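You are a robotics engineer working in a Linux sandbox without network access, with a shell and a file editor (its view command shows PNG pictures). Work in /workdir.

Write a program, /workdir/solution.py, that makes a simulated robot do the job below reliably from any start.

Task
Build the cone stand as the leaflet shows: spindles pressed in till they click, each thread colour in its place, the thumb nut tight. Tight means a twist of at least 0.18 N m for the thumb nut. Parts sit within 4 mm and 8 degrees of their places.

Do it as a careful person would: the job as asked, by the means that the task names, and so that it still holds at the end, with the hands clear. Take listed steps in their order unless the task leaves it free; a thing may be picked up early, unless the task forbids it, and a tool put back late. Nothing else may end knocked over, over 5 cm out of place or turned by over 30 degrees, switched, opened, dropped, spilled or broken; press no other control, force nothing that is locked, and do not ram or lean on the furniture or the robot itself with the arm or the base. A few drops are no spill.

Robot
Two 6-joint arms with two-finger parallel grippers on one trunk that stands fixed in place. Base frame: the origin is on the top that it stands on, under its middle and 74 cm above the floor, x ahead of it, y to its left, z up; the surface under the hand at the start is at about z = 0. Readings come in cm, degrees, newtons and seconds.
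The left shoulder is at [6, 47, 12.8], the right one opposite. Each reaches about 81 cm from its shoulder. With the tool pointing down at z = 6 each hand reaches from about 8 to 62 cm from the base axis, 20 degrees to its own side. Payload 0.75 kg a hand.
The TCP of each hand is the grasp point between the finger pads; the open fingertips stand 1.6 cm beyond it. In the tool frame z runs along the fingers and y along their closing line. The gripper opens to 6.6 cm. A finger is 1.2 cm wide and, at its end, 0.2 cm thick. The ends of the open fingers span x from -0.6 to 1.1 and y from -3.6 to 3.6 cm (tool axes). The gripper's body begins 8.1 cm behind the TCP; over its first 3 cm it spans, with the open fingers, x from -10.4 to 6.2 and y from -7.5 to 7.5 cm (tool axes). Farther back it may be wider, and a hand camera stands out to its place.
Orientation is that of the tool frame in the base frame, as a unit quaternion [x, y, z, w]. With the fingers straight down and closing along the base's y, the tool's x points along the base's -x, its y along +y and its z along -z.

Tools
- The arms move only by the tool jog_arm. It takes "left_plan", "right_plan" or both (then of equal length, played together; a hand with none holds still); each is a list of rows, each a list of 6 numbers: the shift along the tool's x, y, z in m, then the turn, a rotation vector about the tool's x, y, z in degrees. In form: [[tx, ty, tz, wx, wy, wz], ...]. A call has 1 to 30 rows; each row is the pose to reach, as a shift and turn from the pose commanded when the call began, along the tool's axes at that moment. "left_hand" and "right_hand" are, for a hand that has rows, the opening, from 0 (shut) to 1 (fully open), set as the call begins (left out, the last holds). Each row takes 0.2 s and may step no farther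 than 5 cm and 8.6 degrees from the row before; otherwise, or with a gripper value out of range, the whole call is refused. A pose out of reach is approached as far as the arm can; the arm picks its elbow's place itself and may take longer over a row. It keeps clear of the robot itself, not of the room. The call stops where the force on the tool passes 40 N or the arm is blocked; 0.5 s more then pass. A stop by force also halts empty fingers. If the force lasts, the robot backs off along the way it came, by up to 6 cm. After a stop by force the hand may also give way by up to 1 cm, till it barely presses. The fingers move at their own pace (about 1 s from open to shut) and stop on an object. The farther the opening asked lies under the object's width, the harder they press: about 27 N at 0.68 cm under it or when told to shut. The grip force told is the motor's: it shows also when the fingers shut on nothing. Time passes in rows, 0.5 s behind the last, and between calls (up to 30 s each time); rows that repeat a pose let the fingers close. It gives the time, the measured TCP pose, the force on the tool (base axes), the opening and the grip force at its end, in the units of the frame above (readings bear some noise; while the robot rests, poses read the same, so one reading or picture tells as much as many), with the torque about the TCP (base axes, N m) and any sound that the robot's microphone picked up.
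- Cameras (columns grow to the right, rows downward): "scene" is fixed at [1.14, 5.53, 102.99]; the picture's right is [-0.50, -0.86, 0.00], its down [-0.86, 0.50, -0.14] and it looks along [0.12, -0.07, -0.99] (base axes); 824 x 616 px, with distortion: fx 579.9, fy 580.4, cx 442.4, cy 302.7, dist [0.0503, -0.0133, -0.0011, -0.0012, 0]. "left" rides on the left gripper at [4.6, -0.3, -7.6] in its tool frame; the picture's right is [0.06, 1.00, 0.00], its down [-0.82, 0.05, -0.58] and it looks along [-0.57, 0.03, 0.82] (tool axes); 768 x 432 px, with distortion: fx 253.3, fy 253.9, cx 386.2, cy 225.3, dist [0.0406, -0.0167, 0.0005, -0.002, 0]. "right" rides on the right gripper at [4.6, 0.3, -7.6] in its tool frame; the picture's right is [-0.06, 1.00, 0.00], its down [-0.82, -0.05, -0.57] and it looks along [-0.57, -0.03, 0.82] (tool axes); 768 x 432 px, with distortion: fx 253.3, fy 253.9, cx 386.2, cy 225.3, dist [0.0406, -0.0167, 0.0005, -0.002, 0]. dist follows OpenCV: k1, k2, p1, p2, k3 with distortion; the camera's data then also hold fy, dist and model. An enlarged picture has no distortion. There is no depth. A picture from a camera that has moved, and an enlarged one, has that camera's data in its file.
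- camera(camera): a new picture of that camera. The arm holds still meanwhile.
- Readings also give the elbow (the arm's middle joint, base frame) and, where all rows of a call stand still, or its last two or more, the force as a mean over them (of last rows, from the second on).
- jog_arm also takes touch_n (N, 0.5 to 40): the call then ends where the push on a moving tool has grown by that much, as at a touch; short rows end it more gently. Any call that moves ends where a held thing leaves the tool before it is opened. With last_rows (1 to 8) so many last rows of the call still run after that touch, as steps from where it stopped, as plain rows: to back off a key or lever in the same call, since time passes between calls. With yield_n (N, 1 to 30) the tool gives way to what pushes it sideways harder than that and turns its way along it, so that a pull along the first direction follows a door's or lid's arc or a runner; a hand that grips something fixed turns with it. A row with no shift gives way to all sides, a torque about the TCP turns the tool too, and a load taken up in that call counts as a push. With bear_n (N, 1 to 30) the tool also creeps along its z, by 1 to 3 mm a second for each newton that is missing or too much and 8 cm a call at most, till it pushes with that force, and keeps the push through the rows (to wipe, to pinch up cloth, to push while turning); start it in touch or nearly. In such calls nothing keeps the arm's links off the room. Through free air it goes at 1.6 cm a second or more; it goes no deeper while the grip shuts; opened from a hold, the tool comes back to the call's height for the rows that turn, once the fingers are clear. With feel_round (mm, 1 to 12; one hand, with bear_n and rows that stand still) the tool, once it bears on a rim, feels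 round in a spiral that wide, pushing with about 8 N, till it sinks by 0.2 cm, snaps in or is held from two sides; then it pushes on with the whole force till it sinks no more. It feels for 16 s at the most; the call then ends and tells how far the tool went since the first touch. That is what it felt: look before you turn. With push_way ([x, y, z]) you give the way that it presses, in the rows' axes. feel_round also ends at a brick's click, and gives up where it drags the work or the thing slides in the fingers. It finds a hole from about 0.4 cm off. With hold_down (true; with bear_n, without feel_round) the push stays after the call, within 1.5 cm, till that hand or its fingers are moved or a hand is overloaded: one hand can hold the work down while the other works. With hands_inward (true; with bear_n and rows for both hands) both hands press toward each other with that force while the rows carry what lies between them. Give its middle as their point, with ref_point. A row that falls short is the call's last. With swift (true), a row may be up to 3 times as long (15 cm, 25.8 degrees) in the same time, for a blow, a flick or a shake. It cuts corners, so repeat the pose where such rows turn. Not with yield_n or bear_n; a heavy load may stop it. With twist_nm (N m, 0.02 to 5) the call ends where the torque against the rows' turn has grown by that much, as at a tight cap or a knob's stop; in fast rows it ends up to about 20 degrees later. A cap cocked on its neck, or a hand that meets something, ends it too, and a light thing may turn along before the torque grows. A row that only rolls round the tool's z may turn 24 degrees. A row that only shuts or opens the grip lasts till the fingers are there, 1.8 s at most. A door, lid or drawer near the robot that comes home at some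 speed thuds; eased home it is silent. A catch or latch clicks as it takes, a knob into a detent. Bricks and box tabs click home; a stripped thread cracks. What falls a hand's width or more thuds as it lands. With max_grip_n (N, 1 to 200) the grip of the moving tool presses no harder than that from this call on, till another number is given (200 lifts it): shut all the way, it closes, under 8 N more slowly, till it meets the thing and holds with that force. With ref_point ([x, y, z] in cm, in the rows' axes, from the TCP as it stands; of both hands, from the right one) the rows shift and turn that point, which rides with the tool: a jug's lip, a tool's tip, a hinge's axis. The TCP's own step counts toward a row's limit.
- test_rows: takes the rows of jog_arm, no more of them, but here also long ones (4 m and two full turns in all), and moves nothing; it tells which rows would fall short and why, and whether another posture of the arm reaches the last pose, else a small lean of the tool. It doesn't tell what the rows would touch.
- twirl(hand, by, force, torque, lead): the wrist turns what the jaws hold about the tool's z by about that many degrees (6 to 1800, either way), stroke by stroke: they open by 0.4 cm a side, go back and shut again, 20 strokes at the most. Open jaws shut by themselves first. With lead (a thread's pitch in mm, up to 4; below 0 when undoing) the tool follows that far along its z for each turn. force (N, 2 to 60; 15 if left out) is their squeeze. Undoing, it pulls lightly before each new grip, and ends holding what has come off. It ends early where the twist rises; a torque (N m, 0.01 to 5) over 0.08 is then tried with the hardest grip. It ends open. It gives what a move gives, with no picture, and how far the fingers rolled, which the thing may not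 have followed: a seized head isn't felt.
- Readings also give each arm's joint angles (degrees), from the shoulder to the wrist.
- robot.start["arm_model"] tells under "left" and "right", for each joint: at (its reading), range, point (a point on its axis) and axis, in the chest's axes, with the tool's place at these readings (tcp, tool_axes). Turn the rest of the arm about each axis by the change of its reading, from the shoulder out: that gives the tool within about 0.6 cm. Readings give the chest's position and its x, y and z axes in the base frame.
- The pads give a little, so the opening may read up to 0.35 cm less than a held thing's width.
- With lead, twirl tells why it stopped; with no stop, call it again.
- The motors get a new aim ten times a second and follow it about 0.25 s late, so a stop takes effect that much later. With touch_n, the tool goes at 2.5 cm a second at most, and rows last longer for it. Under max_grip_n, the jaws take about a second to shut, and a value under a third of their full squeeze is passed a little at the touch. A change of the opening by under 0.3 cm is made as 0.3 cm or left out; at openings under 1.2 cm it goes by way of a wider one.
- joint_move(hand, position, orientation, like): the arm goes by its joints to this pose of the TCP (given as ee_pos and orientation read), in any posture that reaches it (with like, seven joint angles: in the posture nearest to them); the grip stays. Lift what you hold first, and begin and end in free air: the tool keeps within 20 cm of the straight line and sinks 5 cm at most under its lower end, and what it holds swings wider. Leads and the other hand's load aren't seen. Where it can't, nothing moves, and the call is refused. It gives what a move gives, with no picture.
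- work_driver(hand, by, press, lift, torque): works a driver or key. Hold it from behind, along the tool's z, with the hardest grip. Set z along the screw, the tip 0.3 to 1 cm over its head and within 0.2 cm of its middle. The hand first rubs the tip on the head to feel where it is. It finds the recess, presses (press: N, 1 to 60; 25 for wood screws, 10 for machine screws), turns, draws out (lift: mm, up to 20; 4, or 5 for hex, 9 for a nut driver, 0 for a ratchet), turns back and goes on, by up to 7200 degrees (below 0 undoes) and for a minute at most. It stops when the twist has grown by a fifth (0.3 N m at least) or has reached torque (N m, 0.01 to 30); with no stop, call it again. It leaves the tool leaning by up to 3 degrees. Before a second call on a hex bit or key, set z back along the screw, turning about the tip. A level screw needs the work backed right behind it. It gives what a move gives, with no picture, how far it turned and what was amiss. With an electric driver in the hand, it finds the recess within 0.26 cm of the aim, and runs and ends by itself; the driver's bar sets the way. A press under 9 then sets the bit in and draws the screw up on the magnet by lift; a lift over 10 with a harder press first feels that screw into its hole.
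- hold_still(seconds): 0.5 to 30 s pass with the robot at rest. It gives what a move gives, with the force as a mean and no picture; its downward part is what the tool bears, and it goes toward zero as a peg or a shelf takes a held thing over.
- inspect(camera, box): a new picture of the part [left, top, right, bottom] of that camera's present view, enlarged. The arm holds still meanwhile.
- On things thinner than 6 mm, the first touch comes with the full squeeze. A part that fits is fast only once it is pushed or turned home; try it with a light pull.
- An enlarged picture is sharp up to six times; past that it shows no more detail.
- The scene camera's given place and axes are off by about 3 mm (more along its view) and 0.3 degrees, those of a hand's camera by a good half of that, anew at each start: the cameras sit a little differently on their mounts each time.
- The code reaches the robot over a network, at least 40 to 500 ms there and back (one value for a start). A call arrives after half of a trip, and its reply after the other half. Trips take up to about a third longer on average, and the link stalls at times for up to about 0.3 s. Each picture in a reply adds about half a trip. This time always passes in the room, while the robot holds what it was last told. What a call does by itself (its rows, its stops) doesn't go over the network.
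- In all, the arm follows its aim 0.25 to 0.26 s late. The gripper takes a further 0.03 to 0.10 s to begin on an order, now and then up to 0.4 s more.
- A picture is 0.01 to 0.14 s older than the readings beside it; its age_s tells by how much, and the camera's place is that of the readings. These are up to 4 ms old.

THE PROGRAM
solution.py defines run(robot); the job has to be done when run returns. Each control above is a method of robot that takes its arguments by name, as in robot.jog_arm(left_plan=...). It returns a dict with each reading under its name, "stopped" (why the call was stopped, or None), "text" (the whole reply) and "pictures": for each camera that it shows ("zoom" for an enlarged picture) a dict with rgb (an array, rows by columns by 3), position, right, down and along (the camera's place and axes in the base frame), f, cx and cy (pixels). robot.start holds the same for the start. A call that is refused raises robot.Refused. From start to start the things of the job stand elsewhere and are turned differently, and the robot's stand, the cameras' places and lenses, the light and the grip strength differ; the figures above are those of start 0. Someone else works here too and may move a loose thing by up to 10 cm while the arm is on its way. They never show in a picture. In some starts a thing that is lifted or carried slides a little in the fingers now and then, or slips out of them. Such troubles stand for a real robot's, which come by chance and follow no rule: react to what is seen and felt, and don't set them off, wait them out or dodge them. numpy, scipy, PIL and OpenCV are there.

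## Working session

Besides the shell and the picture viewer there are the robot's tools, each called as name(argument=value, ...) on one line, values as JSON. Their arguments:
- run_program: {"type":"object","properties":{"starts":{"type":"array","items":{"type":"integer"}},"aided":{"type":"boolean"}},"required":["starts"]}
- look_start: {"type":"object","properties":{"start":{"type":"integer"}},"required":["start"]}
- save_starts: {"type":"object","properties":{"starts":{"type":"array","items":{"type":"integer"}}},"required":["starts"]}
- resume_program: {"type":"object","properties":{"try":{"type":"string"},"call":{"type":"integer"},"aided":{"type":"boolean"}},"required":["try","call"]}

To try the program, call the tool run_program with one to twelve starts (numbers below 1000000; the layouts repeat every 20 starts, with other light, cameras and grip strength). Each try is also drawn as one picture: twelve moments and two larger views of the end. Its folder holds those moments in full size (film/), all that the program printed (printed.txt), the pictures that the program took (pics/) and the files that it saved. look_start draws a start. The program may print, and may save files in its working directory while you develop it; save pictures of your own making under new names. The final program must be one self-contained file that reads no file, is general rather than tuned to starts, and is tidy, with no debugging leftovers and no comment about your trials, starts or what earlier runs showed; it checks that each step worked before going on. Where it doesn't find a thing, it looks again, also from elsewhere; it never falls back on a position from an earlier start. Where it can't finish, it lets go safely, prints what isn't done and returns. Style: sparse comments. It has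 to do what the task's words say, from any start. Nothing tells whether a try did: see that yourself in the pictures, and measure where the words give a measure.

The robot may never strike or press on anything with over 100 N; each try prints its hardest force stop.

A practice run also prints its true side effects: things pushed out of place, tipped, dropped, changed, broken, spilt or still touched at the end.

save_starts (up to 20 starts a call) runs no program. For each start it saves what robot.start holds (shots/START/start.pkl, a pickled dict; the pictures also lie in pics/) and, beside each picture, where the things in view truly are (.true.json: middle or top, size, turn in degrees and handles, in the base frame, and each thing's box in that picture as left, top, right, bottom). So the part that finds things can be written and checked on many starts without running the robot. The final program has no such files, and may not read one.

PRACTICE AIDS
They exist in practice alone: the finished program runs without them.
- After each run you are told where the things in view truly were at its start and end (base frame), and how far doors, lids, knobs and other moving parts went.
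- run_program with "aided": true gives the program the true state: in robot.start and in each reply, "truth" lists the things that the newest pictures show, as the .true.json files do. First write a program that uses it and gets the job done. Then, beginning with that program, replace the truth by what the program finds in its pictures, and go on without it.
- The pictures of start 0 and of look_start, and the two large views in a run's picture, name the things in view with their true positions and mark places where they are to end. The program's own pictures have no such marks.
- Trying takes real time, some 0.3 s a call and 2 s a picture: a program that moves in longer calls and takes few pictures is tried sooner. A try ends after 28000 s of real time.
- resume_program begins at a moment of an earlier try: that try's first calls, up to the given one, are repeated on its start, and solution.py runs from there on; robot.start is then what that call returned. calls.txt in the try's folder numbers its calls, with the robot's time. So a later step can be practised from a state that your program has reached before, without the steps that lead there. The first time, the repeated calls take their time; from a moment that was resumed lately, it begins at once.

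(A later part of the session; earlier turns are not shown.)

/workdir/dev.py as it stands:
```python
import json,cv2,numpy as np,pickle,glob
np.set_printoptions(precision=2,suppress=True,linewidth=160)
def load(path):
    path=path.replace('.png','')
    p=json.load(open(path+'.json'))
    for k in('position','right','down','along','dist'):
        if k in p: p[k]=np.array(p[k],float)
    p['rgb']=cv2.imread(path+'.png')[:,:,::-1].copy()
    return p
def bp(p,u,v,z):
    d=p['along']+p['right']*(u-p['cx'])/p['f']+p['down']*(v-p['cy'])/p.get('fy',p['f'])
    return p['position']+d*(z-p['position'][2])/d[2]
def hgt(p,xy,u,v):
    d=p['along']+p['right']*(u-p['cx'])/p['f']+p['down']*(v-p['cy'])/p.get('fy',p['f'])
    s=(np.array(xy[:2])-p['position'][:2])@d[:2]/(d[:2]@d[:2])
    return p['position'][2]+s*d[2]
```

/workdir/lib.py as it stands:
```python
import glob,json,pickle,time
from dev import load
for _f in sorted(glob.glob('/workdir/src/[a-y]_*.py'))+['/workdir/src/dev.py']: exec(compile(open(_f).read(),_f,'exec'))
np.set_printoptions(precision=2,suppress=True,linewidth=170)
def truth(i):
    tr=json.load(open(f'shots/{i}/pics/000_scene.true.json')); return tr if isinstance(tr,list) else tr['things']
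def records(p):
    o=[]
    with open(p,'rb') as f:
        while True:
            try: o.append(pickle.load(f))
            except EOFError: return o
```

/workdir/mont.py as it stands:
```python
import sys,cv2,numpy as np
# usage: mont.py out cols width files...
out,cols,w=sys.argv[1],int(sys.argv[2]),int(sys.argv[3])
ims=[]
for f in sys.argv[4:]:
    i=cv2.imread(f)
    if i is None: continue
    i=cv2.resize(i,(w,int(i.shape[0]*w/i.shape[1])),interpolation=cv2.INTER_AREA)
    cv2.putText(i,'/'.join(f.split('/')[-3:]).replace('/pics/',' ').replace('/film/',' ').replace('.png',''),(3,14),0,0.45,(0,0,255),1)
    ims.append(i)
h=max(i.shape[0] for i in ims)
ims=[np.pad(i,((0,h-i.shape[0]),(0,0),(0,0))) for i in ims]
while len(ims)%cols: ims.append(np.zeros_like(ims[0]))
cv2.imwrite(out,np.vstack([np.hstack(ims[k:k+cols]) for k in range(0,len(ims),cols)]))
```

```bash
cd /workdir; cut -c1-330 runs/009_start19/notes.txt; ls runs/009_start19
```

```text
found base 0.88 [33.68 -3.85  3.29] -1.62
found leaflet 0.85 [56.47 -5.73 13.56] -0.49
found spindle block 0.99 [20.18 19.45  1.96] -0.13
found red cone 0.88 [ 32.77 -21.18   5.23] 0.05
found yellow cone 0.89 [ 43.91 -22.67   5.2 ] 0.06
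found blue cone 0.86 [ 31.16 -34.24   5.22] 0.06
found guide bar 0.9 [17.68 -3.26  1.22] 179.92
found foam pad 0.95 [29.74 15.19  1.03] -0.
found foam pad 0.92 [36.06 28.82  1.01] -0.
found foam pad 0.9 [46.89 23.12  0.96] -0.01
found cone holder 0.92 [ 17.12 -34.19   2.85] 0.02
found cone holder 0.88 [ 23.98 -27.9    2.8 ] 0.01
found cone holder 0.84 [ 16.46 -23.46   2.81] 0.
found mast 0.78 [43.18 -2.93  1.97] -0.05
found thumb nut 0.73 [36.52 12.27  1.35] 0.
fingers left [ 0.11 -0.05 -0.21] 0.99
cal left 0 15 0.87 210 [ 0.88 -0.58  0.44] [-0.54  1.61 -2.37]
cal left 55 10 0.87 186 [ 0.04 -0.22  0.05] [ 0.33 -0.33 -0.28]
cal left 0 42 0.79 181 [-0.2   0.14 -0.1 ] [-0.03 -0.14  0.32]
cal left -50 25 0.85 203 [ 0.57  0.22 -0.42] [-0.58  1.53 -0.1 ]
cal left 15 8 0.9 224 [-0.12 -0.   -0.11] [-0.23 -0.27 -0.14]
offsets left [ 0.42 -0.14  0.04 -2.19  0.22  3.02] [ 0.83 -0.64  0.21]
fingers right [ 0.23 -0.09 -0.33] 1.
cal right 0 15 0.85 193 [ 0.89 -1.5   1.05] [-0.01  5.8  -6.33]
cal right 55 10 0.87 182 [-1.08  0.11 -0.26] [ 0.94 -1.06  0.13]
cal right 0 42 0.83 188 [-0.32 -0.18 -0.07] [0.49 0.3  0.69]
cal right -50 25 0.86 209 [ 0.52 -0.3  -0.48] [0.19 0.89 0.18]
cal right -25 15 0.88 206 [ 0.24 -0.14  0.07] [-0.02  0.47  0.2 ]
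offsets right [-0.26  0.52 -0.52  2.9   2.54  5.98] [ 1.62 -1.84  0.7 ]
missing []
STATE ready call 25
plan spindle left 1.32 tilt 28. [-64.6  -11.08 134.34  -8.18  29.44  15.72]
locate spindle 0.96 [0.93 0.93 0.66] 52 moved [ 0.4  -0.84  0.37] tilt 9.04 z 1.63
plan spindle left 1.51 tilt 20. [-64.47 -12.27 135.28  -8.02  28.6   15.85]
locate spindle 0.98 [0.95 0.95 0.66] 53 moved [ 0.04 -0.05  0.11] tilt 10.13 z 1.74
  trim [0.15 0.06 0.12]
  trim [-0.12 -0.04  0.29]
  trim [ 0.22 -0.04  0.01]
  trim [ 0.1   0.05 -0.01]
grip spindle 0.86 1. [-0.03 -0.1   0.04] 33.5
watch 2.48
  gauge slip [-0.17  0.01  0.66] [ 0.4  10.16 -0.15] base [-0.02 -0.06] 0.37 tool [-0.03  0.21 -0.01] [ 0.75 -0.04 -0.25] 43/51 44/44 78/85 189/193
  gauge slip [-0.01  0.01  0.01] [ 0.04  0.05 -0.03] base [-0.01 -0.01] 0. tool [ 0.01 -0.01  0.  ] [ 0.04 -0.04  0.01] 40/51 39/47 71/79 173/185
lined spindle [0.81 0.92] [-0.35  0.91  0.45] [ 1.26  9.85 -0.74] release 0.3
watch 3.
  gauge slip [ 0.04 -0.01 -0.05] [-0.24  0.07  0.16] base [0.07 0.1 ] -0.11 tool [0.14 0.09 0.03] [-0.11 -0.26  0.11] 40/51 48/51 53/53 193/194
  gauge slip [-0.01  0.    0.  ] [ 0.03  0.05 -0.02] base [-0.01 -0.02] 0.04 tool [-0.01  0.   -0.01] [ 0.02 -0.01 -0.03] 34/51 38/50 51/53 162/194
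lined spindle [0.71 0.86] [ 0.34 -0.29  0.74] [-0.38  0.75  0.25] release 0.3
   TRUE over cone stand base [33.2, -2.7, 3.3] -91. 0 [0.6, 6.0]
   TRUE over steel spindle [19.7, 25.3, 5.4] 90. 0 [1.1, 9.6]
   TRUE over steel spindle [19.7, 20.5, 5.4] 90. 0 [1.1, 9.6]
   TRUE over steel spindle [31.0, -10.6, 7.6] 89. 2 [3.3, 11.9]
  trim [ 0.13 -0.   -0.47]
  trim [-0.03 -0.11  0.07]
  trim [-0.03 -0.12  0.08]
  trim [-0.05  0.02  0.04]
 > approach t 83.5 tcp [30.57 -9.88 11.65] F [ 1.8 -4.1  1. ] Q [ 0.09 -0.01 -0.06] gap 0.86 None left joints allow a turn about the tool's z of: [160.0, -180.0] / the right upper arm leant on something, up to 8 N
STATE sp0 call 47
 > feel t 101.3 tcp [ 30.82 -10.45  11.08] F [-3.2  5.   9.6] Q [0.06 0.08 0.02] gap 0.86 None left joints allow a turn about the tool's z of: [160.0, -180.0] / the left tool went since the first touch: [0.12, -0.36, -0.24] / the right upper arm leant on something, up to 10 N
foot [-1.27 -8.72  1.77]
 > rest t 102.3 tcp [ 30.82 -10.45  11.07] F [-2.1  4.1  6.5] Q [ 0.05  0.06 -0.01] gap 0.86 None left joints allow a turn about the tool's z of: [160.0, -180.0] / the right upper arm leant on something, up to 6 N
 > gone t 105.4 tcp [30.24 -8.2  12.53] F [ 2.9 -7.7 -0.6] Q [-0.09 -0.05  0.02] gap 1.97 None left joints allow a turn about the tool's z of: [160.0, -180.0] / the right upper arm leant on something, up to 7 N
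   TRUE done cone stand base [33.2, -2.7, 3.3] -91. 0 [0.6, 6.0]
   TRUE done steel spindle [19.7, 25.3, 5.4] 90. 0 [1.1, 9.6]
   TRUE done steel spindle [19.7, 20.5, 5.4] 90. 0 [1.1, 9.6]
   TRUE done steel spindle [29.9, -6.7, 3.1] -164. 90 [2.5, 3.7]
plan spindle left 0.5 tilt 10. [-63.84  -9.82 128.52   0.6   51.58   9.67]
locate spindle 0.74 [0.68 0.69 1.  ] 52 moved [ 0.18 -0.12 -0.29] tilt 0.18 z 0.98
  trim [ 0.27 -0.08  0.2 ]
  trim [0.15 0.05 0.16]
  trim [-0.07 -0.04 -0.18]
grip spindle 0.86 1. [ 0.08  0.07 -0.07] 33.4
watch 2.05
  gauge slip [ 0.14 -0.   -0.14] [ 0.57 -0.06 -0.1 ] base [0.04 0.03] -0.06 tool [-0.02  0.11 -0.02] [ 0.15  0.02 -0.19] 48/49 43/46 76/77 191/197
  gauge slip [ 0.    0.   -0.01] [ 0.02 -0.05 -0.  ] base [-0.01 -0.02] -0. tool [-0.03 -0.02  0.  ] [ 0.01  0.02 -0.04] 49/49 37/44 64/77 167/197
lined spindle [0.92 0.7 ] [ 0.27  0.07 -0.2 ] [ 0.8   0.15 -0.07] release 0.3
   TRUE over cone stand base [33.2, -2.7, 3.3] -91. 0 [0.6, 6.0]
   TRUE over steel spindle [19.7, 25.3, 5.4] 90. 0 [1.1, 9.6]
   TRUE over steel spindle [31.3, -2.4, 8.6] 103. 1 [4.3, 12.8]
   TRUE over steel spindle [29.9, -6.7, 3.1] -164. 90 [2.5, 3.7]
  trim [-0.01  0.15 -0.34]
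  trim [-0.01  0.2  -0.13]
  trim [0.04 0.01 0.02]
 > approach t 124.1 tcp [30.97 -2.94 11.11] F [ 1.3 -1.9  1. ] Q [-0.08  0.02 -0.02] gap 0.86 None left joints allow a turn about the tool's z of: [180.0, -170.0] / the right upper arm leant on something, up to 8 N
STATE sp1 call 66
 > step t 125.5 tcp [30.98 -2.98 10.8 ] F [0.  0.4 1.2] Q [ 0.04  0.07 -0.02] gap 0.86 None left joints allow a turn about the tool's z of: [180.0, -170.0] / the right upper arm leant on something, up to 7 N
 > step t 126.9 tcp [31.   -3.13 10.74] F [ 2.1 -4.1  9.4] Q [0.2  0.18 0.03] gap 0.86 None left joints allow a turn about the tool's z of: [180.0, -170.0] / the right upper arm leant on something, up to 7 N
 > step t 128.2 tcp [30.93 -3.1  10.23] F [ 0.8 -3.1  4.3] Q [0.01 0.02 0.  ] gap 0.86 None left joints allow a turn about the tool's z of: [180.0, -170.0] / the right upper arm leant on something, up to 8 N
 > step t 129.6 tcp [30.95 -3.15 10.11] F [ 1.7 -1.7  8.1] Q [0.2  0.15 0.03] gap 0.86 None left joints allow a turn about the tool's z of: [180.0, -170.0] / the right upper arm leant on something, up to 6 N
 > step t 131. tcp [31.04 -3.31 10.05] F [ 0.4 -2.8 11.5] Q [0.18 0.19 0.01] gap 0.86 None left joints allow a turn about the tool's z of: [180.0, -170.0] / the right upper arm leant on something, up to 8 N
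 > step t 132.4 tcp [31.11 -3.42 10.  ] F [ 2.3 -4.4 14. ] Q [0.17 0.18 0.  ] gap 0.86 None left joints allow a turn about the tool's z of: [180.0, -170.0] / the right upper arm leant on something, up to 9 N
 > step t 133.7 tcp [31.14 -3.49  9.98] F [ 1.  -1.1 17.1] Q [ 0.17  0.19 -0.02] gap 0.86 None left joints allow a turn about the tool's z of: [180.0, -170.0] / the right upper arm leant on something, up to 9 N
 > step t 135.1 tcp [31.2  -3.57  9.92] F [ 1.8 -2.  19.1] Q [0.16 0.2  0.  ] gap 0.86 None left joints allow a turn about the tool's z of: [180.0, -170.0] / the right upper arm leant on something, up to 9 N
 > step t 136.5 tcp [31.3  -3.66  9.78] F [ 1.7 -2.3 19. ] Q [0.14 0.21 0.02] gap 0.86 None left joints allow a turn about the tool's z of: [180.0, -170.0] / the right upper arm leant on something, up to 9 N
foot [-1.11 -1.15  0.98]
 > rest t 137.4 tcp [31.32 -3.69  9.74] F [ 2.9 -2.1 19.3] Q [ 0.11  0.19 -0.04] gap 0.86 None left joints allow a turn about the tool's z of: [180.0, -170.0] / the right upper arm leant on something, up to 8 N
 > gone t 140.8 tcp [30.56 -2.37 10.36] F [-0.6  0.4 -3.3] Q [-0.04 -0.04  0.01] gap 1.97 None left joints allow a turn about the tool's z of: [180.0, -170.0] / the right upper arm leant on something, up to 7 N
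   TRUE done cone stand base [33.2, -2.7, 3.3] -91. 0 [0.6, 6.0]
   TRUE done steel spindle [19.7, 25.3, 5.4] 90. 0 [1.1, 9.6]
   TRUE done steel spindle [31.5, -2.9, 6.1] 103. 4 [1.9, 10.4]
   TRUE done steel spindle [29.9, -6.7, 3.1] -164. 90 [2.5, 3.7]
plan spindle left 0.3 tilt 0. [-59.55 -11.5  129.85   2.38  61.47  -1.87]
locate spindle 0.93 [0.94 0.93 0.93] 50 moved [ 0.2   0.01 -0.07] tilt 0.18 z 1.19
  trim [-0.01 -0.03 -0.07]
  trim [-0.06  0.    0.06]
grip spindle 0.86 1. [0.03 0.02 0.24] 32.9
watch 2.99
  gauge slip [ 0.12 -0.02  0.08] [ 0.27 -0.09  0.  ] base [-0.04 -0.01] -0.15 tool [-0.05  0.06 -0.01] [ 0.46  0.17 -0.19] 38/41 41/43 82/88 171/183
  gauge slip [ 0.01 -0.01 -0.  ] [-0.04 -0.25 -0.  ] base [-0.02  0.  ] 0.02 tool [-0.01 -0.01  0.  ] [0.07 0.07 0.05] 36/43 38/43 69/87 150/183
lined spindle [0.86 0.62] [-0.    0.22  0.17] [ 0.63 -0.04 -0.29] release 0.3
   TRUE over cone stand base [33.2, -2.7, 3.3] -91. 0 [0.6, 6.0]
   TRUE over steel spindle [31.8, 5.2, 8.3] 89. 1 [4.0, 12.5]
   TRUE over steel spindle [31.5, -2.9, 6.1] 103. 4 [1.9, 10.4]
   TRUE over steel spindle [29.9, -6.7, 3.1] -164. 90 [2.5, 3.7]
  trim [ 0.09  0.1  -0.55]
  trim [ 0.03  0.17 -0.14]
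  trim [ 0.13 -0.37  0.15]
  trim [-0.1   0.08 -0.19]
  trim [-0.02  0.12  0.07]
 > approach t 162.2 tcp [31.24  4.69 10.71] F [ 0.9 -1.1  0.7] Q [-0.02  0.    0.04] gap 0.86 None left joints allow a turn about the tool's z of: [170.0, -170.0]
STATE sp2 call 95
 > touch t 167.6 tcp [31.59  4.05  7.77] F [-1.4 -0.2 19.5] Q [0.16 0.21 0.  ] gap 0.86 None left joints allow a turn about the tool's z of: [170.0, -170.0]
foot [-1.16  6.82 -0.87]
 > rest t 168.6 tcp [31.58  4.04  7.75] F [-0.2  0.  19.5] Q [ 0.15  0.22 -0.04] gap 0.86 None left joints allow a turn about the tool's z of: [170.0, -170.0]
 > gone t 171.7 tcp [31.2   4.66  9.03] F [-0.3  0.4 -1.5] Q [ 0.01 -0.08  0.05] gap 1.97 None left joints allow a turn about the tool's z of: [170.0, -170.0]
   TRUE done cone stand base [33.2, -2.7, 3.3] -91. 0 [0.6, 6.0]
   TRUE done steel spindle [31.7, 5.0, 5.9] 87. 2 [1.6, 10.2]
   TRUE done steel spindle [31.5, -2.9, 6.1] 103. 4 [1.9, 10.4]
   TRUE done steel spindle [29.9, -6.7, 3.1] -164. 90 [2.5, 3.7]
STATE spindles call 100
cal.pkl
calls.txt
f001_spindle_0.jpg
f002_spindle_0.jpg
f003_gaugespindle_0.jpg
f003_gaugespindle_1.jpg
f004_gaugespindle_0.jpg
f004_gaugespindle_1.jpg
f005_spindle_0.jpg
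f006_gaugespindle_0.jpg
f006_gaugespindle_1.jpg
f007_spindle_0.jpg
f008_gaugespindle_0.jpg
f008_gaugespindle_1.jpg
film
film.png
moves.pkl
notes.txt
pics
printed.txt
solution.py
state_ready.pkl
state_sp0.pkl
state_sp1.pkl
state_sp2.pkl
state_spindles.pkl
```

View /workdir/runs/009_start19/film.png

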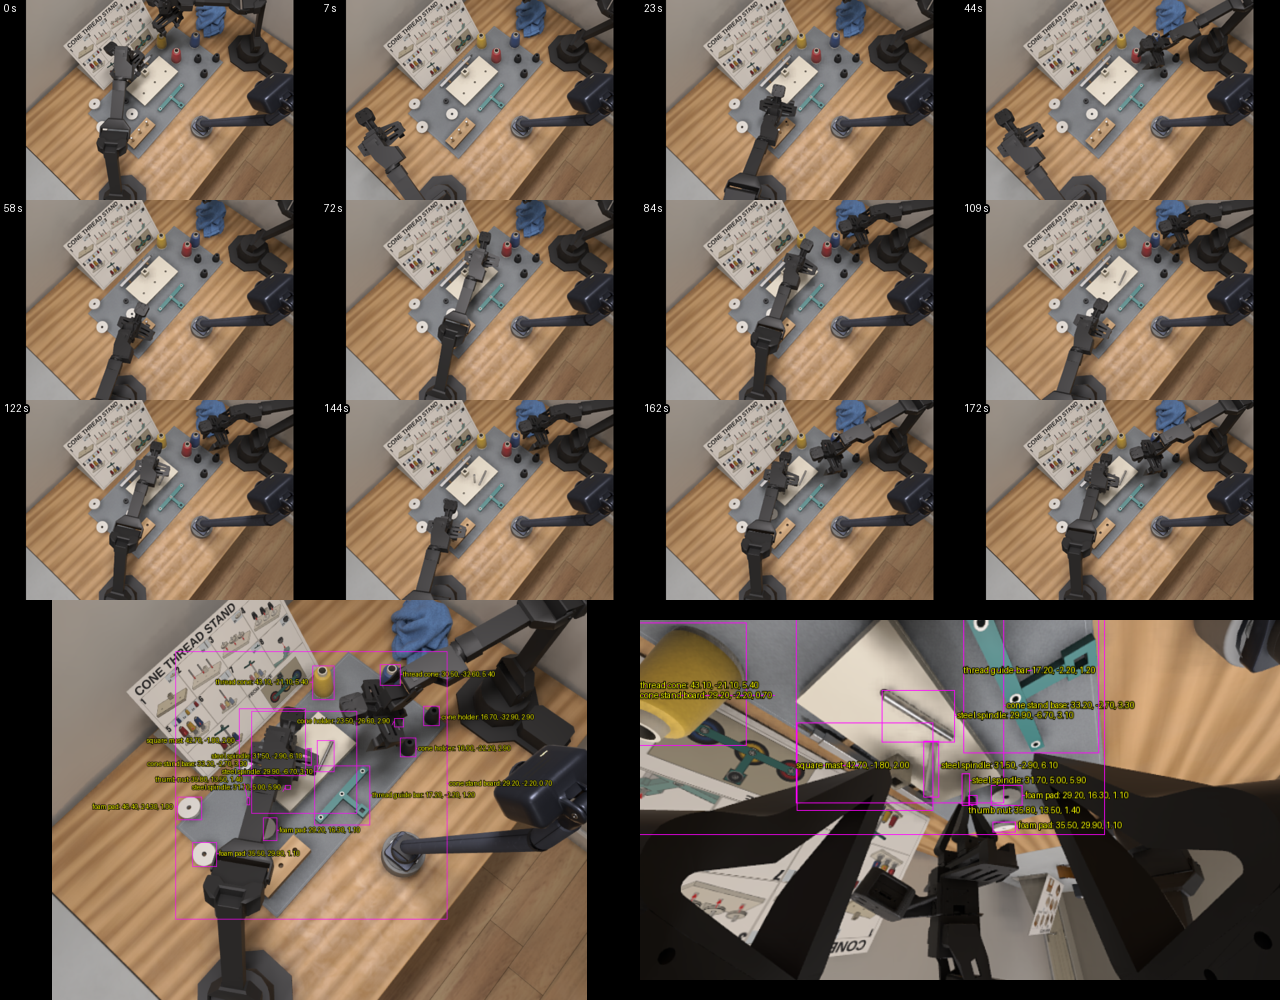

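```bash
cd /workdir; grep -v -e '^found' -e '^cal' -e TRUE.*base -e '24.7' runs/009_start3/notes.txt | sed -e "s/[a-z]* joints allow a turn about the tool's z of: \[[^]]*\]//" | cut -c1-260; cat > t7.py <<'E'
from lib import *
import sys
for r in sys.argv[1:]:
    for k,m in enumerate(records(r+'/moves.pkl')):
        name,before,part,sl,u,opt,rep=m
        t=[l for l in rep['text'].split('\n') if 'leant' in l or 'click' in l or 'thud' in l]
        if t and ('leant' not in t[0] or name in t[0]): print(k,name,u,np.array(rep['right_joint angles']),np.array(rep['right_elbow']),t)
E
python3 t7.py runs/009_start19 runs/009_start3
```

```text
fingers left [ 0.03 -0.06 -0.19] 0.99
offsets left [ 0.01 -0.1   0.36  0.42 -2.09 -2.94] [-0.39  0.04  0.17]
fingers right [-0.41  0.13  0.11] 1.
offsets right [ 1.04  0.19 -0.03 -4.06 -2.85  2.08] [-0.76  0.53  0.13]
missing []
STATE ready call 25
plan spindle left 1.24 tilt 28. [-57.33  -7.19 129.7   -3.03  31.37   7.64]
locate spindle 0.87 [0.66 0.74 0.88] 46 moved [ 0.1  -0.18 -0.45] tilt 0.1 z 0.87
  trim [ 0.01  0.12 -0.08]
  trim [ 0.05  0.02 -0.01]
grip spindle 0.87 1. [ 0.01 -0.05  0.06] 32.7
watch 2.84
tight way [-1.   -0.02 -0.05 -0.1  -0.17 -0.31 -0.05 -0.13 -0.31 -0.31 -0.05 -0.13 -0.31 -0.31] [3.   2.53]
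  gauge slip [-0.03 -0.01 -0.13] [ 0.19  0.14 -0.1 ] base [ 0.01 -0.02] 0.25 tool [0.12 0.08 0.07] [ 0.33 -0.17 -0.18] 53/53 43/44 78/81 164/172
  gauge slip [-0.    0.   -0.01] [ 0.02 -0.08 -0.01] base [-0.01 -0.01] 0.05 tool [ 0.   -0.01 -0.  ] [0.04 0.03 0.02] 47/52 42/43 70/79 146/174
lined spindle [0.94 0.85] [ 0.09 -0.02 -0.29] [ 0.65 -0.3   0.21] release 0.3
   TRUE over steel spindle [34.2, -9.9, 8.7] 90. 0 [4.4, 12.9]
  trim [-0.07  0.22 -0.83]
  trim [ 0.07 -0.15  0.36]
  trim [-0.03 -0.01  0.3 ]
  trim [ 0.07 -0.12  0.12]
  trim [-0.01  0.12 -0.04]
 > approach t 99.3 tcp [ 35.48 -10.19  11.  ] F [ 0.9  0.  -2.5] Q [-0.04  0.01 -0.05] gap 0.87 None 
STATE sp0 call 41
 > feel t 105.4 tcp [ 36.11 -11.28   9.47] F [ 0.5 -2.2  4.5] Q [ 0.06  0.04 -0.02] gap 0.87 stopped in row 3 (left hand): it sank and bears again, or is held from two sides; the commanded pose is now the measured one  / the left tool went since the first touc
foot [-0.66 -9.59  0.9 ]
 > rest t 106.8 tcp [ 36.11 -11.26   9.48] F [ 1.  -1.8  2.8] Q [ 0.06  0.05 -0.01] gap 0.87 None 
 > gone t 110.9 tcp [35.16 -9.06 11.33] F [ 3.2 -7.7 -0.2] Q [ 0.   -0.03 -0.01] gap 1.98 None 
   TRUE done steel spindle [34.7, -10.1, 6.2] 87. 4 [1.9, 10.5]
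plan spindle left 0.5 tilt 10. [-54.81  -4.96 122.6    2.14  54.55  -8.06]
locate spindle 0.95 [0.92 0.96 0.92] 48 moved [ 0.06  0.01 -0.47] tilt 0.09 z 0.85
  trim [0.02 0.02 0.05]
  trim [ 0.03 -0.02  0.06]
grip spindle 0.85 1. [0.1  0.02 0.15] 33.
watch 1.38
  gauge slip [ 0.16 -0.04 -0.24] [ 0.2  -0.94 -0.03] base [ 0.07 -0.07] 0.61 tool [-0.11 -0.01  0.14] [ 0.03 -0.1  -0.62] 45/45 43/43 79/82 134/149
  gauge slip [-0.    0.   -0.05] [ 0.04  0.06 -0.01] base [0. 0.] -0.04 tool [-0.02 -0.01  0.01] [-0.06  0.04 -0.07] 40/46 38/43 63/82 95/150
lined spindle [0.88 0.63] [ 0.12 -0.31 -0.34] [ 0.13 -0.88 -0.07] release 0.3
   TRUE over steel spindle [34.2, -2.3, 8.7] 75. 0 [4.4, 12.9]
   TRUE over steel spindle [34.7, -10.1, 6.2] 87. 4 [1.9, 10.5]
  trim [-0.07  0.21 -0.6 ]
  trim [ 0.04 -0.08  0.29]
  trim [ 0.   -0.18  0.21]
  trim [ 0.02  0.07 -0.19]
  trim [0.02 0.01 0.19]
 > approach t 138.8 tcp [35.8  -2.74 10.82] F [-4.4  8.5 -2.3] Q [-0.09  0.07  0.04] gap 0.85 None 
STATE sp1 call 61
 > step t 140.6 tcp [35.84 -2.76 10.46] F [ 0.5 -1.1  0.7] Q [0.05 0.03 0.06] gap 0.85 None 
 > step t 142.5 tcp [35.9  -2.88 10.4 ] F [ 2.7 -5.5 10. ] Q [0.17 0.1  0.03] gap 0.85 None 
 > step t 144.3 tcp [35.98 -3.01 10.39] F [ 2.1 -4.6 11.2] Q [0.15 0.07 0.04] gap 0.85 None 
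 > step t 146.1 tcp [36.01 -3.11 10.39] F [ 0.  -2.7 12.9] Q [0.1  0.07 0.07] gap 0.85 None 
 > step t 147.9 tcp [36.09 -3.23 10.38] F [ 2.6 -4.9 15.7] Q [0.15 0.07 0.07] gap 0.85 None 
 > step t 149.7 tcp [36.15 -3.35 10.36] F [ 2.2 -4.8 16.3] Q [0.11 0.08 0.04] gap 0.85 None 
 > step t 151.5 tcp [36.22 -3.44 10.3 ] F [ 1.1 -4.8 18.9] Q [0.08 0.01 0.02] gap 0.85 None 
 > step t 153.2 tcp [36.25 -3.56 10.23] F [ 2.8 -7.3 20.2] Q [0.09 0.04 0.03] gap 0.87 None 
 > step t 155.1 tcp [36.29 -3.62 10.02] F [ 2.2 -5.1 21.6] Q [0.05 0.04 0.02] gap 0.87 None 
foot [-0.88 -1.41  1.68]
 > rest t 156.6 tcp [36.28 -3.62  9.99] F [ 1.4 -5.6 21.2] Q [0.06 0.01 0.08] gap 0.87 None 
 > gone t 160.6 tcp [35.56 -2.02 10.08] F [ 1.  -1.6 -1.9] Q [-0.07  0.07  0.04] gap 1.98 None 
   TRUE done steel spindle [35.4, -6.1, 3.1] 14. 90 [2.4, 3.8]
   TRUE done steel spindle [34.7, -10.1, 6.2] 87. 4 [1.9, 10.5]
plan spindle left 0.3 tilt 0. [-47.83  -6.   123.13  -0.44  64.76   0.89]
locate spindle 0.97 [0.98 0.98 0.88] 47 moved [-0.36  0.39 -0.99] tilt 4.06 z 0.33
  trim [ 0.04  0.02 -0.02]
  trim [ 0.03  0.02 -0.03]
grip spindle 0.85 1. [-0.   -0.05  0.03] 33.1
watch 2.93
  gauge slip [ 0.15 -0.05 -0.61] [-0.28 -3.77 -0.01] base [-0.06  0.03] -0.37 tool [-0.12 -0.03  0.02] [ 0.25  0.04 -0.41] 27/41 41/45 79/79 138/138
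  gauge slip [ 0.02 -0.   -0.03] [ 0.01 -0.3  -0.  ] base [-0.02  0.02] -0.09 tool [-0.    0.    0.01] [0.01 0.09 0.06] 18/38 38/41 66/85 111/136
lined spindle [0.71 0.64] [ 0.02 -0.3  -0.8 ] [-0.11 -3.86 -1.08] release 0.3
   TRUE over steel spindle [34.3, 5.2, 9.2] 76. 4 [4.9, 13.5]
   TRUE over steel spindle [35.4, -6.1, 3.1] 14. 90 [2.4, 3.8]
   TRUE over steel spindle [34.7, -10.1, 6.2] 87. 4 [1.9, 10.5]
  trim [-0.02 -0.04 -0.47]
  trim [-0.04  0.03  0.1 ]
 > approach t 185.2 tcp [35.81  4.96 10.23] F [-0.9  0.   0.8] Q [-0.02 -0.07  0.04] gap 0.85 None 
STATE sp2 call 86
 > touch t 191.1 tcp [36.06  4.28  7.26] F [-0.1 -2.  20.7] Q [0.15 0.2  0.05] gap 0.85 None  / heard: snap
foot [-1.24  6.77 -0.74]
 > rest t 192.5 tcp [36.06  4.28  7.23] F [-0.7 -1.3 20.8] Q [0.12 0.15 0.05] gap 0.85 None 
 > gone t 196.6 tcp [35.97  4.74  8.26] F [-0.1 -0.3 -2.4] Q [-0.03  0.    0.02] gap 1.96 None 
   TRUE done steel spindle [34.6, 5.4, 5.7] 75. 3 [1.4, 9.9]
   TRUE done steel spindle [35.4, -6.1, 3.1] 14. 90 [2.4, 3.8]
   TRUE done steel spindle [34.7, -10.1, 6.2] 87. 4 [1.9, 10.5]
STATE spindles call 91
63 right [ 69.48  -8.95 113.4   -7.62  48.5    5.26] [ 69.5  -9.    0.  113.5  -7.7  48.5   5.3] [  6.4  -45.91  43.38] ['the right upper arm leant on something, up to 8 N']
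```

```bash
cd /workdir; grep -l leant -r runs/*/calls.txt runs/*/printed.txt runs/*/notes.txt 2>/dev/null; head -c 900 runs/009_start19/calls.txt; echo; ls runs; python3 - <<'E'
from lib import *
for r in sorted(glob.glob('runs/*/moves.pkl')):
    for k,m in enumerate(records(r)):
        name,before,part,sl,u,opt,rep=m
        if abs(u[0])>62 and r.startswith('runs/009') and name=='right' or (r.startswith('runs/008') and abs(u[0])>62): print(r[5:16],k,name,u,'leant' in rep['text'])
E
python3 mont.py view/a.jpg 2 640 runs/009_start19/f001_spindle_0.jpg runs/009_start19/f004_gaugespindle_0.jpg runs/009_start19/f004_gaugespindle_1.jpg runs/009_start3/f004_gaugespindle_1.jpg
```

```text
runs/009_start19/notes.txt
1 4.0 s jog_arm
2 6.8 s jog_arm
3 6.9 s camera
4 16.2 s jog_arm
5 16.2 s camera
6 19.7 s jog_arm
7 19.7 s camera
8 23.2 s jog_arm
9 23.3 s camera
10 26.6 s jog_arm
11 26.7 s camera
12 30.4 s jog_arm
13 30.5 s camera
14 34.3 s jog_arm
15 37.7 s jog_arm
16 37.7 s camera
17 40.8 s jog_arm
18 40.8 s camera
19 44.4 s jog_arm
20 44.4 s camera
21 47.8 s jog_arm
22 47.9 s camera
23 50.0 s jog_arm
24 50.1 s camera
25 54.2 s jog_arm
26 58.2 s jog_arm
27 58.2 s inspect
28 59.7 s jog_arm
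29 59.7 s inspect
30 61.3 s jog_arm
31 62.2 s jog_arm
32 63.8 s jog_arm
33 64.8 s jog_arm
34 66.3 s jog_arm
35 68.1 s jog_arm
36 71.6 s jog_arm
37 71.6 s camera
38 76.0 s jog_arm
39 76.0 s inspect
40 77.8 s jog_arm
41 77.8 s camera
42 79.5 s jog_arm
43 79.6 s inspect
44 80.7 s jog_arm
45 81.6 s jog_arm
46 82.6 s jog_arm
47 83.5 s jog_arm
48 101.3 s jog_arm
49 102.3 s jog_arm
50 103.6 s jog_arm
51 105.4 s jog_arm
52 
002_start13
003_start0
003_start13
003_start5
004_start0
004_start5
005_start1
005_start12
005_start14
005_start17
005_start18
005_start19
005_start3
005_start4
005_start6
005_start8
006_start18
007_start18
008_start18
008_start19
009_start19
009_start3
008_start18 2 right [65.41  8.96 87.79 -2.38 58.55  6.09] False
008_start19 2 right [65.72  9.08 87.41 -2.72 58.53  6.35] False
009_start19 9 right [ 71.47  21.16  71.86 -13.22  79.62  63.42] False
009_start19 10 right [ 62.16 -16.48 135.98 -12.61  16.51   6.36] False
009_start19 23 right [ 68.69 -21.77 133.74 -15.72  43.12  24.17] False
009_start19 63 right [ 69.48  -8.95 113.4   -7.62  48.5    5.26] True
009_start3/ 9 right [62.08 27.72 60.46 -5.03 89.32 60.43] False
009_start3/ 12 right [ 64.64  -9.82 104.58   1.14  80.64  23.38] False
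009_start3/ 20 right [ 66.41 -11.85 124.31 -15.72  51.87  46.32] False
```

View /workdir/view/a.jpg

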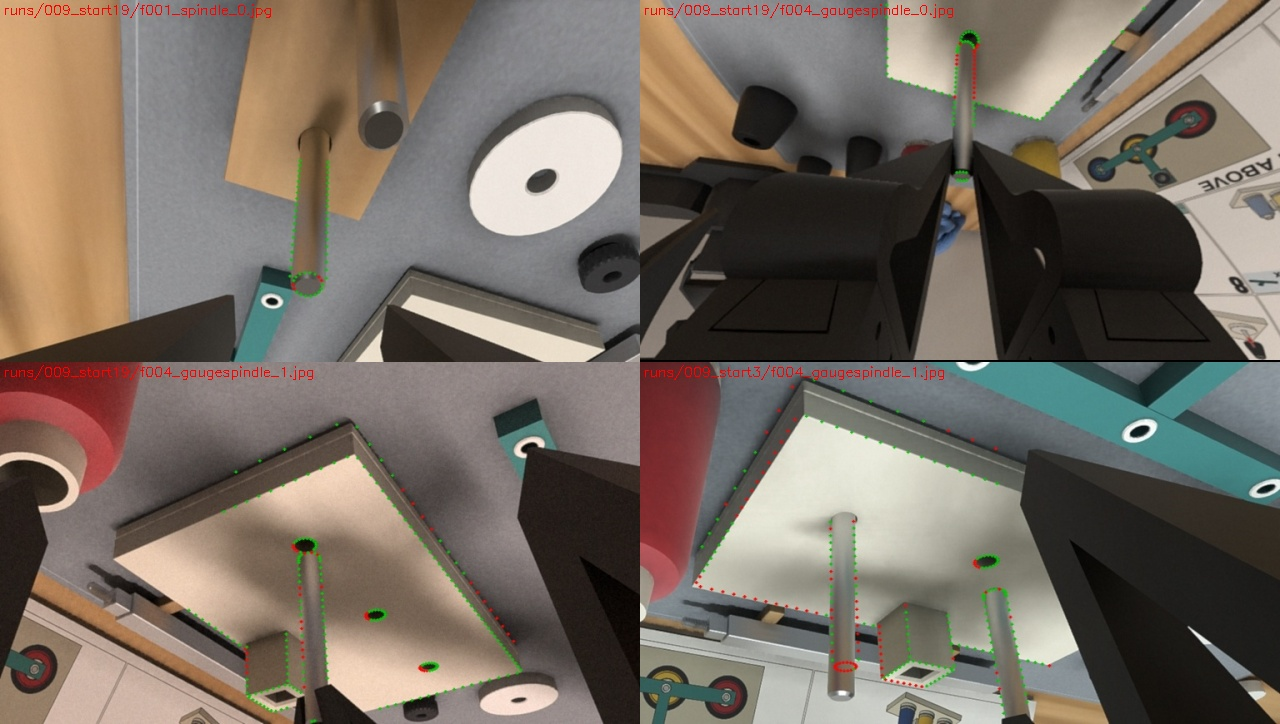

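```bash
cd /workdir; ls runs/009_start19/film; python3 - <<'E'
from lib import *
for t in truth(19):
    if 'shirt' in t['name'] or t['name'] not in ('foam pad','cone holder','thread cone','steel spindle'): print({k:v for k,v in t.items() if k!='box'})
m=records('runs/009_start19/moves.pkl')
print(m[63][6]['text']); print(m[63][2][::4])
E
python3 -c "
from PIL import Image
import glob
f=sorted(glob.glob('/workdir/runs/009_start19/film/*'))
print(f[7]); im=Image.open(f[7]); print(im.size); im.crop((im.size[0]//2-60,0,im.size[0],im.size[1]//2+40)).resize((1000,740)).save('/workdir/view/a.png')"
```

```text
00_0s.png
01_7s.png
02_23s.png
03_44s.png
04_58s.png
05_72s.png
06_84s.png
07_109s.png
08_122s.png
09_144s.png
10_162s.png
11_172s.png
{'name': 'cone stand base', 'centre': [33.2, -2.7, 3.3], 'size': [24.0, 13.0, 5.4], 'yaw': -91.0, 'tilt': 0, 'foot_top_z': [0.6, 6.0]}
{'name': 'square mast', 'centre': [42.7, -1.8, 2.0], 'size': [1.4, 1.4, 23.1], 'yaw': 14.0, 'tilt': 90, 'foot_top_z': [1.3, 2.7]}
{'name': 'thread guide bar', 'centre': [17.2, -2.2, 1.2], 'size': [18.0, 8.6, 1.2], 'yaw': 90.0, 'tilt': 0, 'foot_top_z': [0.6, 1.8]}
{'name': 'thumb nut', 'centre': [35.8, 13.5, 1.4], 'size': [2.6, 2.6, 1.5], 'yaw': -105.0, 'tilt': 0, 'foot_top_z': [0.6, 2.1]}
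time: 156.1
left_ee_pos: [32.15, 4.41, 11.76]
left_orientation: [0.493, 0.87, 0.015, 0.01]
left_contact_force: [-3.2, 5.6, -0.7]
left_ft_torque: [0.0, -0.06, 0.02]
left_finger_gap: 0.86
left_grasp_force: 32.5
left_joint angles: [59.3, 30.1, 0.0, 67.6, -2.2, 82.2, 0.5]
left_elbow: [16.31, 29.59, 35.78]
right_ee_pos: [21.65, -10.82, 18.23]
right_orientation: [-0.542, 0.805, 0.095, 0.221]
right_contact_force: [-0.9, -4.0, -0.8]
right_ft_torque: [-0.07, 0.02, 0.04]
right_finger_gap: 6.59
right_grasp_force: 0.1
right_joint angles: [69.5, -9.0, 0.0, 113.5, -7.7, 48.5, 5.3]
right_elbow: [6.4, -45.91, 43.38]
right joints allow a turn about the tool's z of: [170.0, -180.0]
the right upper arm leant on something, up to 8 N
chest position: [-0.01, -0.01, 12.8]
chest axes: [[1.0, 0.0, 0.0], [0.0, 1.0, 0.0], [0.0, 0.0, 1.0]]
[[ 51.5  -37.2  135.91   1.21  54.05 -15.84]
 [ 64.17 -17.89 120.91  -5.23  49.8   -0.74]]
/workdir/runs/009_start19/film/07_109s.png
(640, 400)
```

View /workdir/view/a.png

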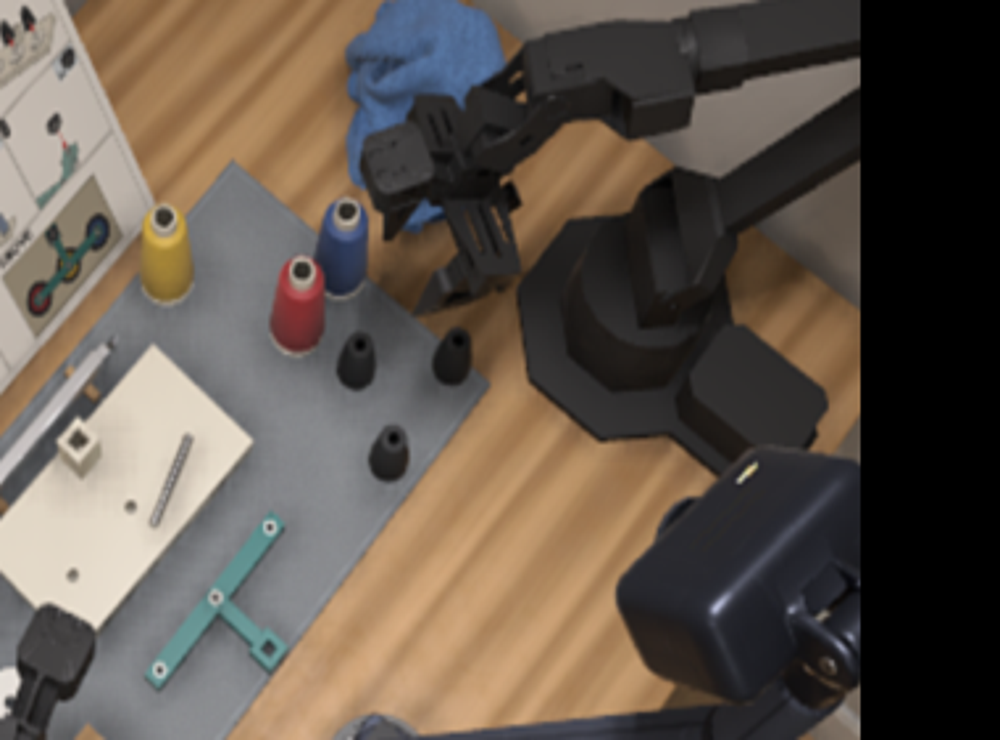

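```bash
cd /workdir; python3 - <<'E'
from lib import *
m=records('runs/009_start19/moves.pkl'); last=None
for k,x in enumerate(m):
    rep=x[6]; j=tuple(np.round(rep['right_joint angles'],0))
    if j!=last: print(k,x[0],np.array(rep['right_joint angles']),np.array(rep['right_elbow']),np.array(rep['right_contact_force']),'leant' in rep['text'])
    last=j
E
python3 mont.py view/a.jpg 5 400 $(for i in $(seq 0 19); do echo shots/$i/pics/000_scene.png; done)
```

```text
0 left [41.6 10.8  0.  77.1  0.  93.3 41.2] [ 14.59 -39.41  41.2 ] [-0.7 -0.5 -0.6] False
1 right [ 11.9 -25.    0.  104.7  -0.1  85.5   0. ] [ -1.09 -48.5   42.49] [3.3 1.6 2.4] False
3 left [ 11.8 -25.2   0.  105.   -0.1  85.4  -0.1] [ -1.2 -48.5  42.5] [1.7 0.5 2.1] False
8 right [56.9 -2.3  0.  98.8  0.1 68.6 -0.6] [  8.59 -43.    42.99] [-2.6 -3.5 -1.5] False
9 right [ 71.4  21.2   0.   71.8 -13.2  79.6  63.4] [ 11.2  -31.5   38.59] [-2.  -4.7 -1.5] False
10 right [ 62.2 -16.5   0.  136.  -12.7  16.5   6.4] [  4.7  -49.51  43.3 ] [0.8 2.8 0. ] False
11 right [ 38.8  11.8   0.   89.3  21.4  68.2 -81.1] [ 15.31 -39.48  40.89] [-4.2 -2.6 -1.6] False
12 right [ 47.   -1.9   0.   97.7   6.5  69.8 -43.7] [  9.39 -43.41  43.01] [3.6 4.2 1. ] False
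13 right [ 11.9 -25.5   0.  105.5   0.1  84.7   0.1] [ -1.4  -48.57  42.4 ] [ 2.6 -0.5  2.2] False
23 right [ 68.8 -21.8   0.  133.7 -15.9  43.2  24.3] [  4.   -52.17  42.9 ] [1.  1.1 2.7] False
25 right [ 50.  -39.4   0.  137.2   2.2  54.6 -17.7] [ -3.29 -58.    39.8 ] [ 0.4  1.9 -0.4] False
26 left [ 50.  -39.5   0.  137.3   2.   54.7 -17.7] [ -3.29 -58.1   39.71] [2.1 1.5 1.7] False
30 left [ 50.  -39.5   0.  137.6   1.9  54.6 -17.7] [ -3.29 -58.1   39.71] [0.9 1.  0. ] True
50 left [ 50.  -39.5   0.  137.6   1.9  54.5 -17.6] [ -3.29 -58.1   39.71] [1.4 0.6 0.2] True
63 right [ 69.5  -9.    0.  113.5  -7.7  48.5   5.3] [  6.4  -45.91  43.38] [-0.9 -4.  -0.8] True
64 left [ 69.5  -9.    0.  113.4  -7.7  48.5   5.3] [  6.4  -45.91  43.38] [ 0.1 -2.9 -1. ] False
```

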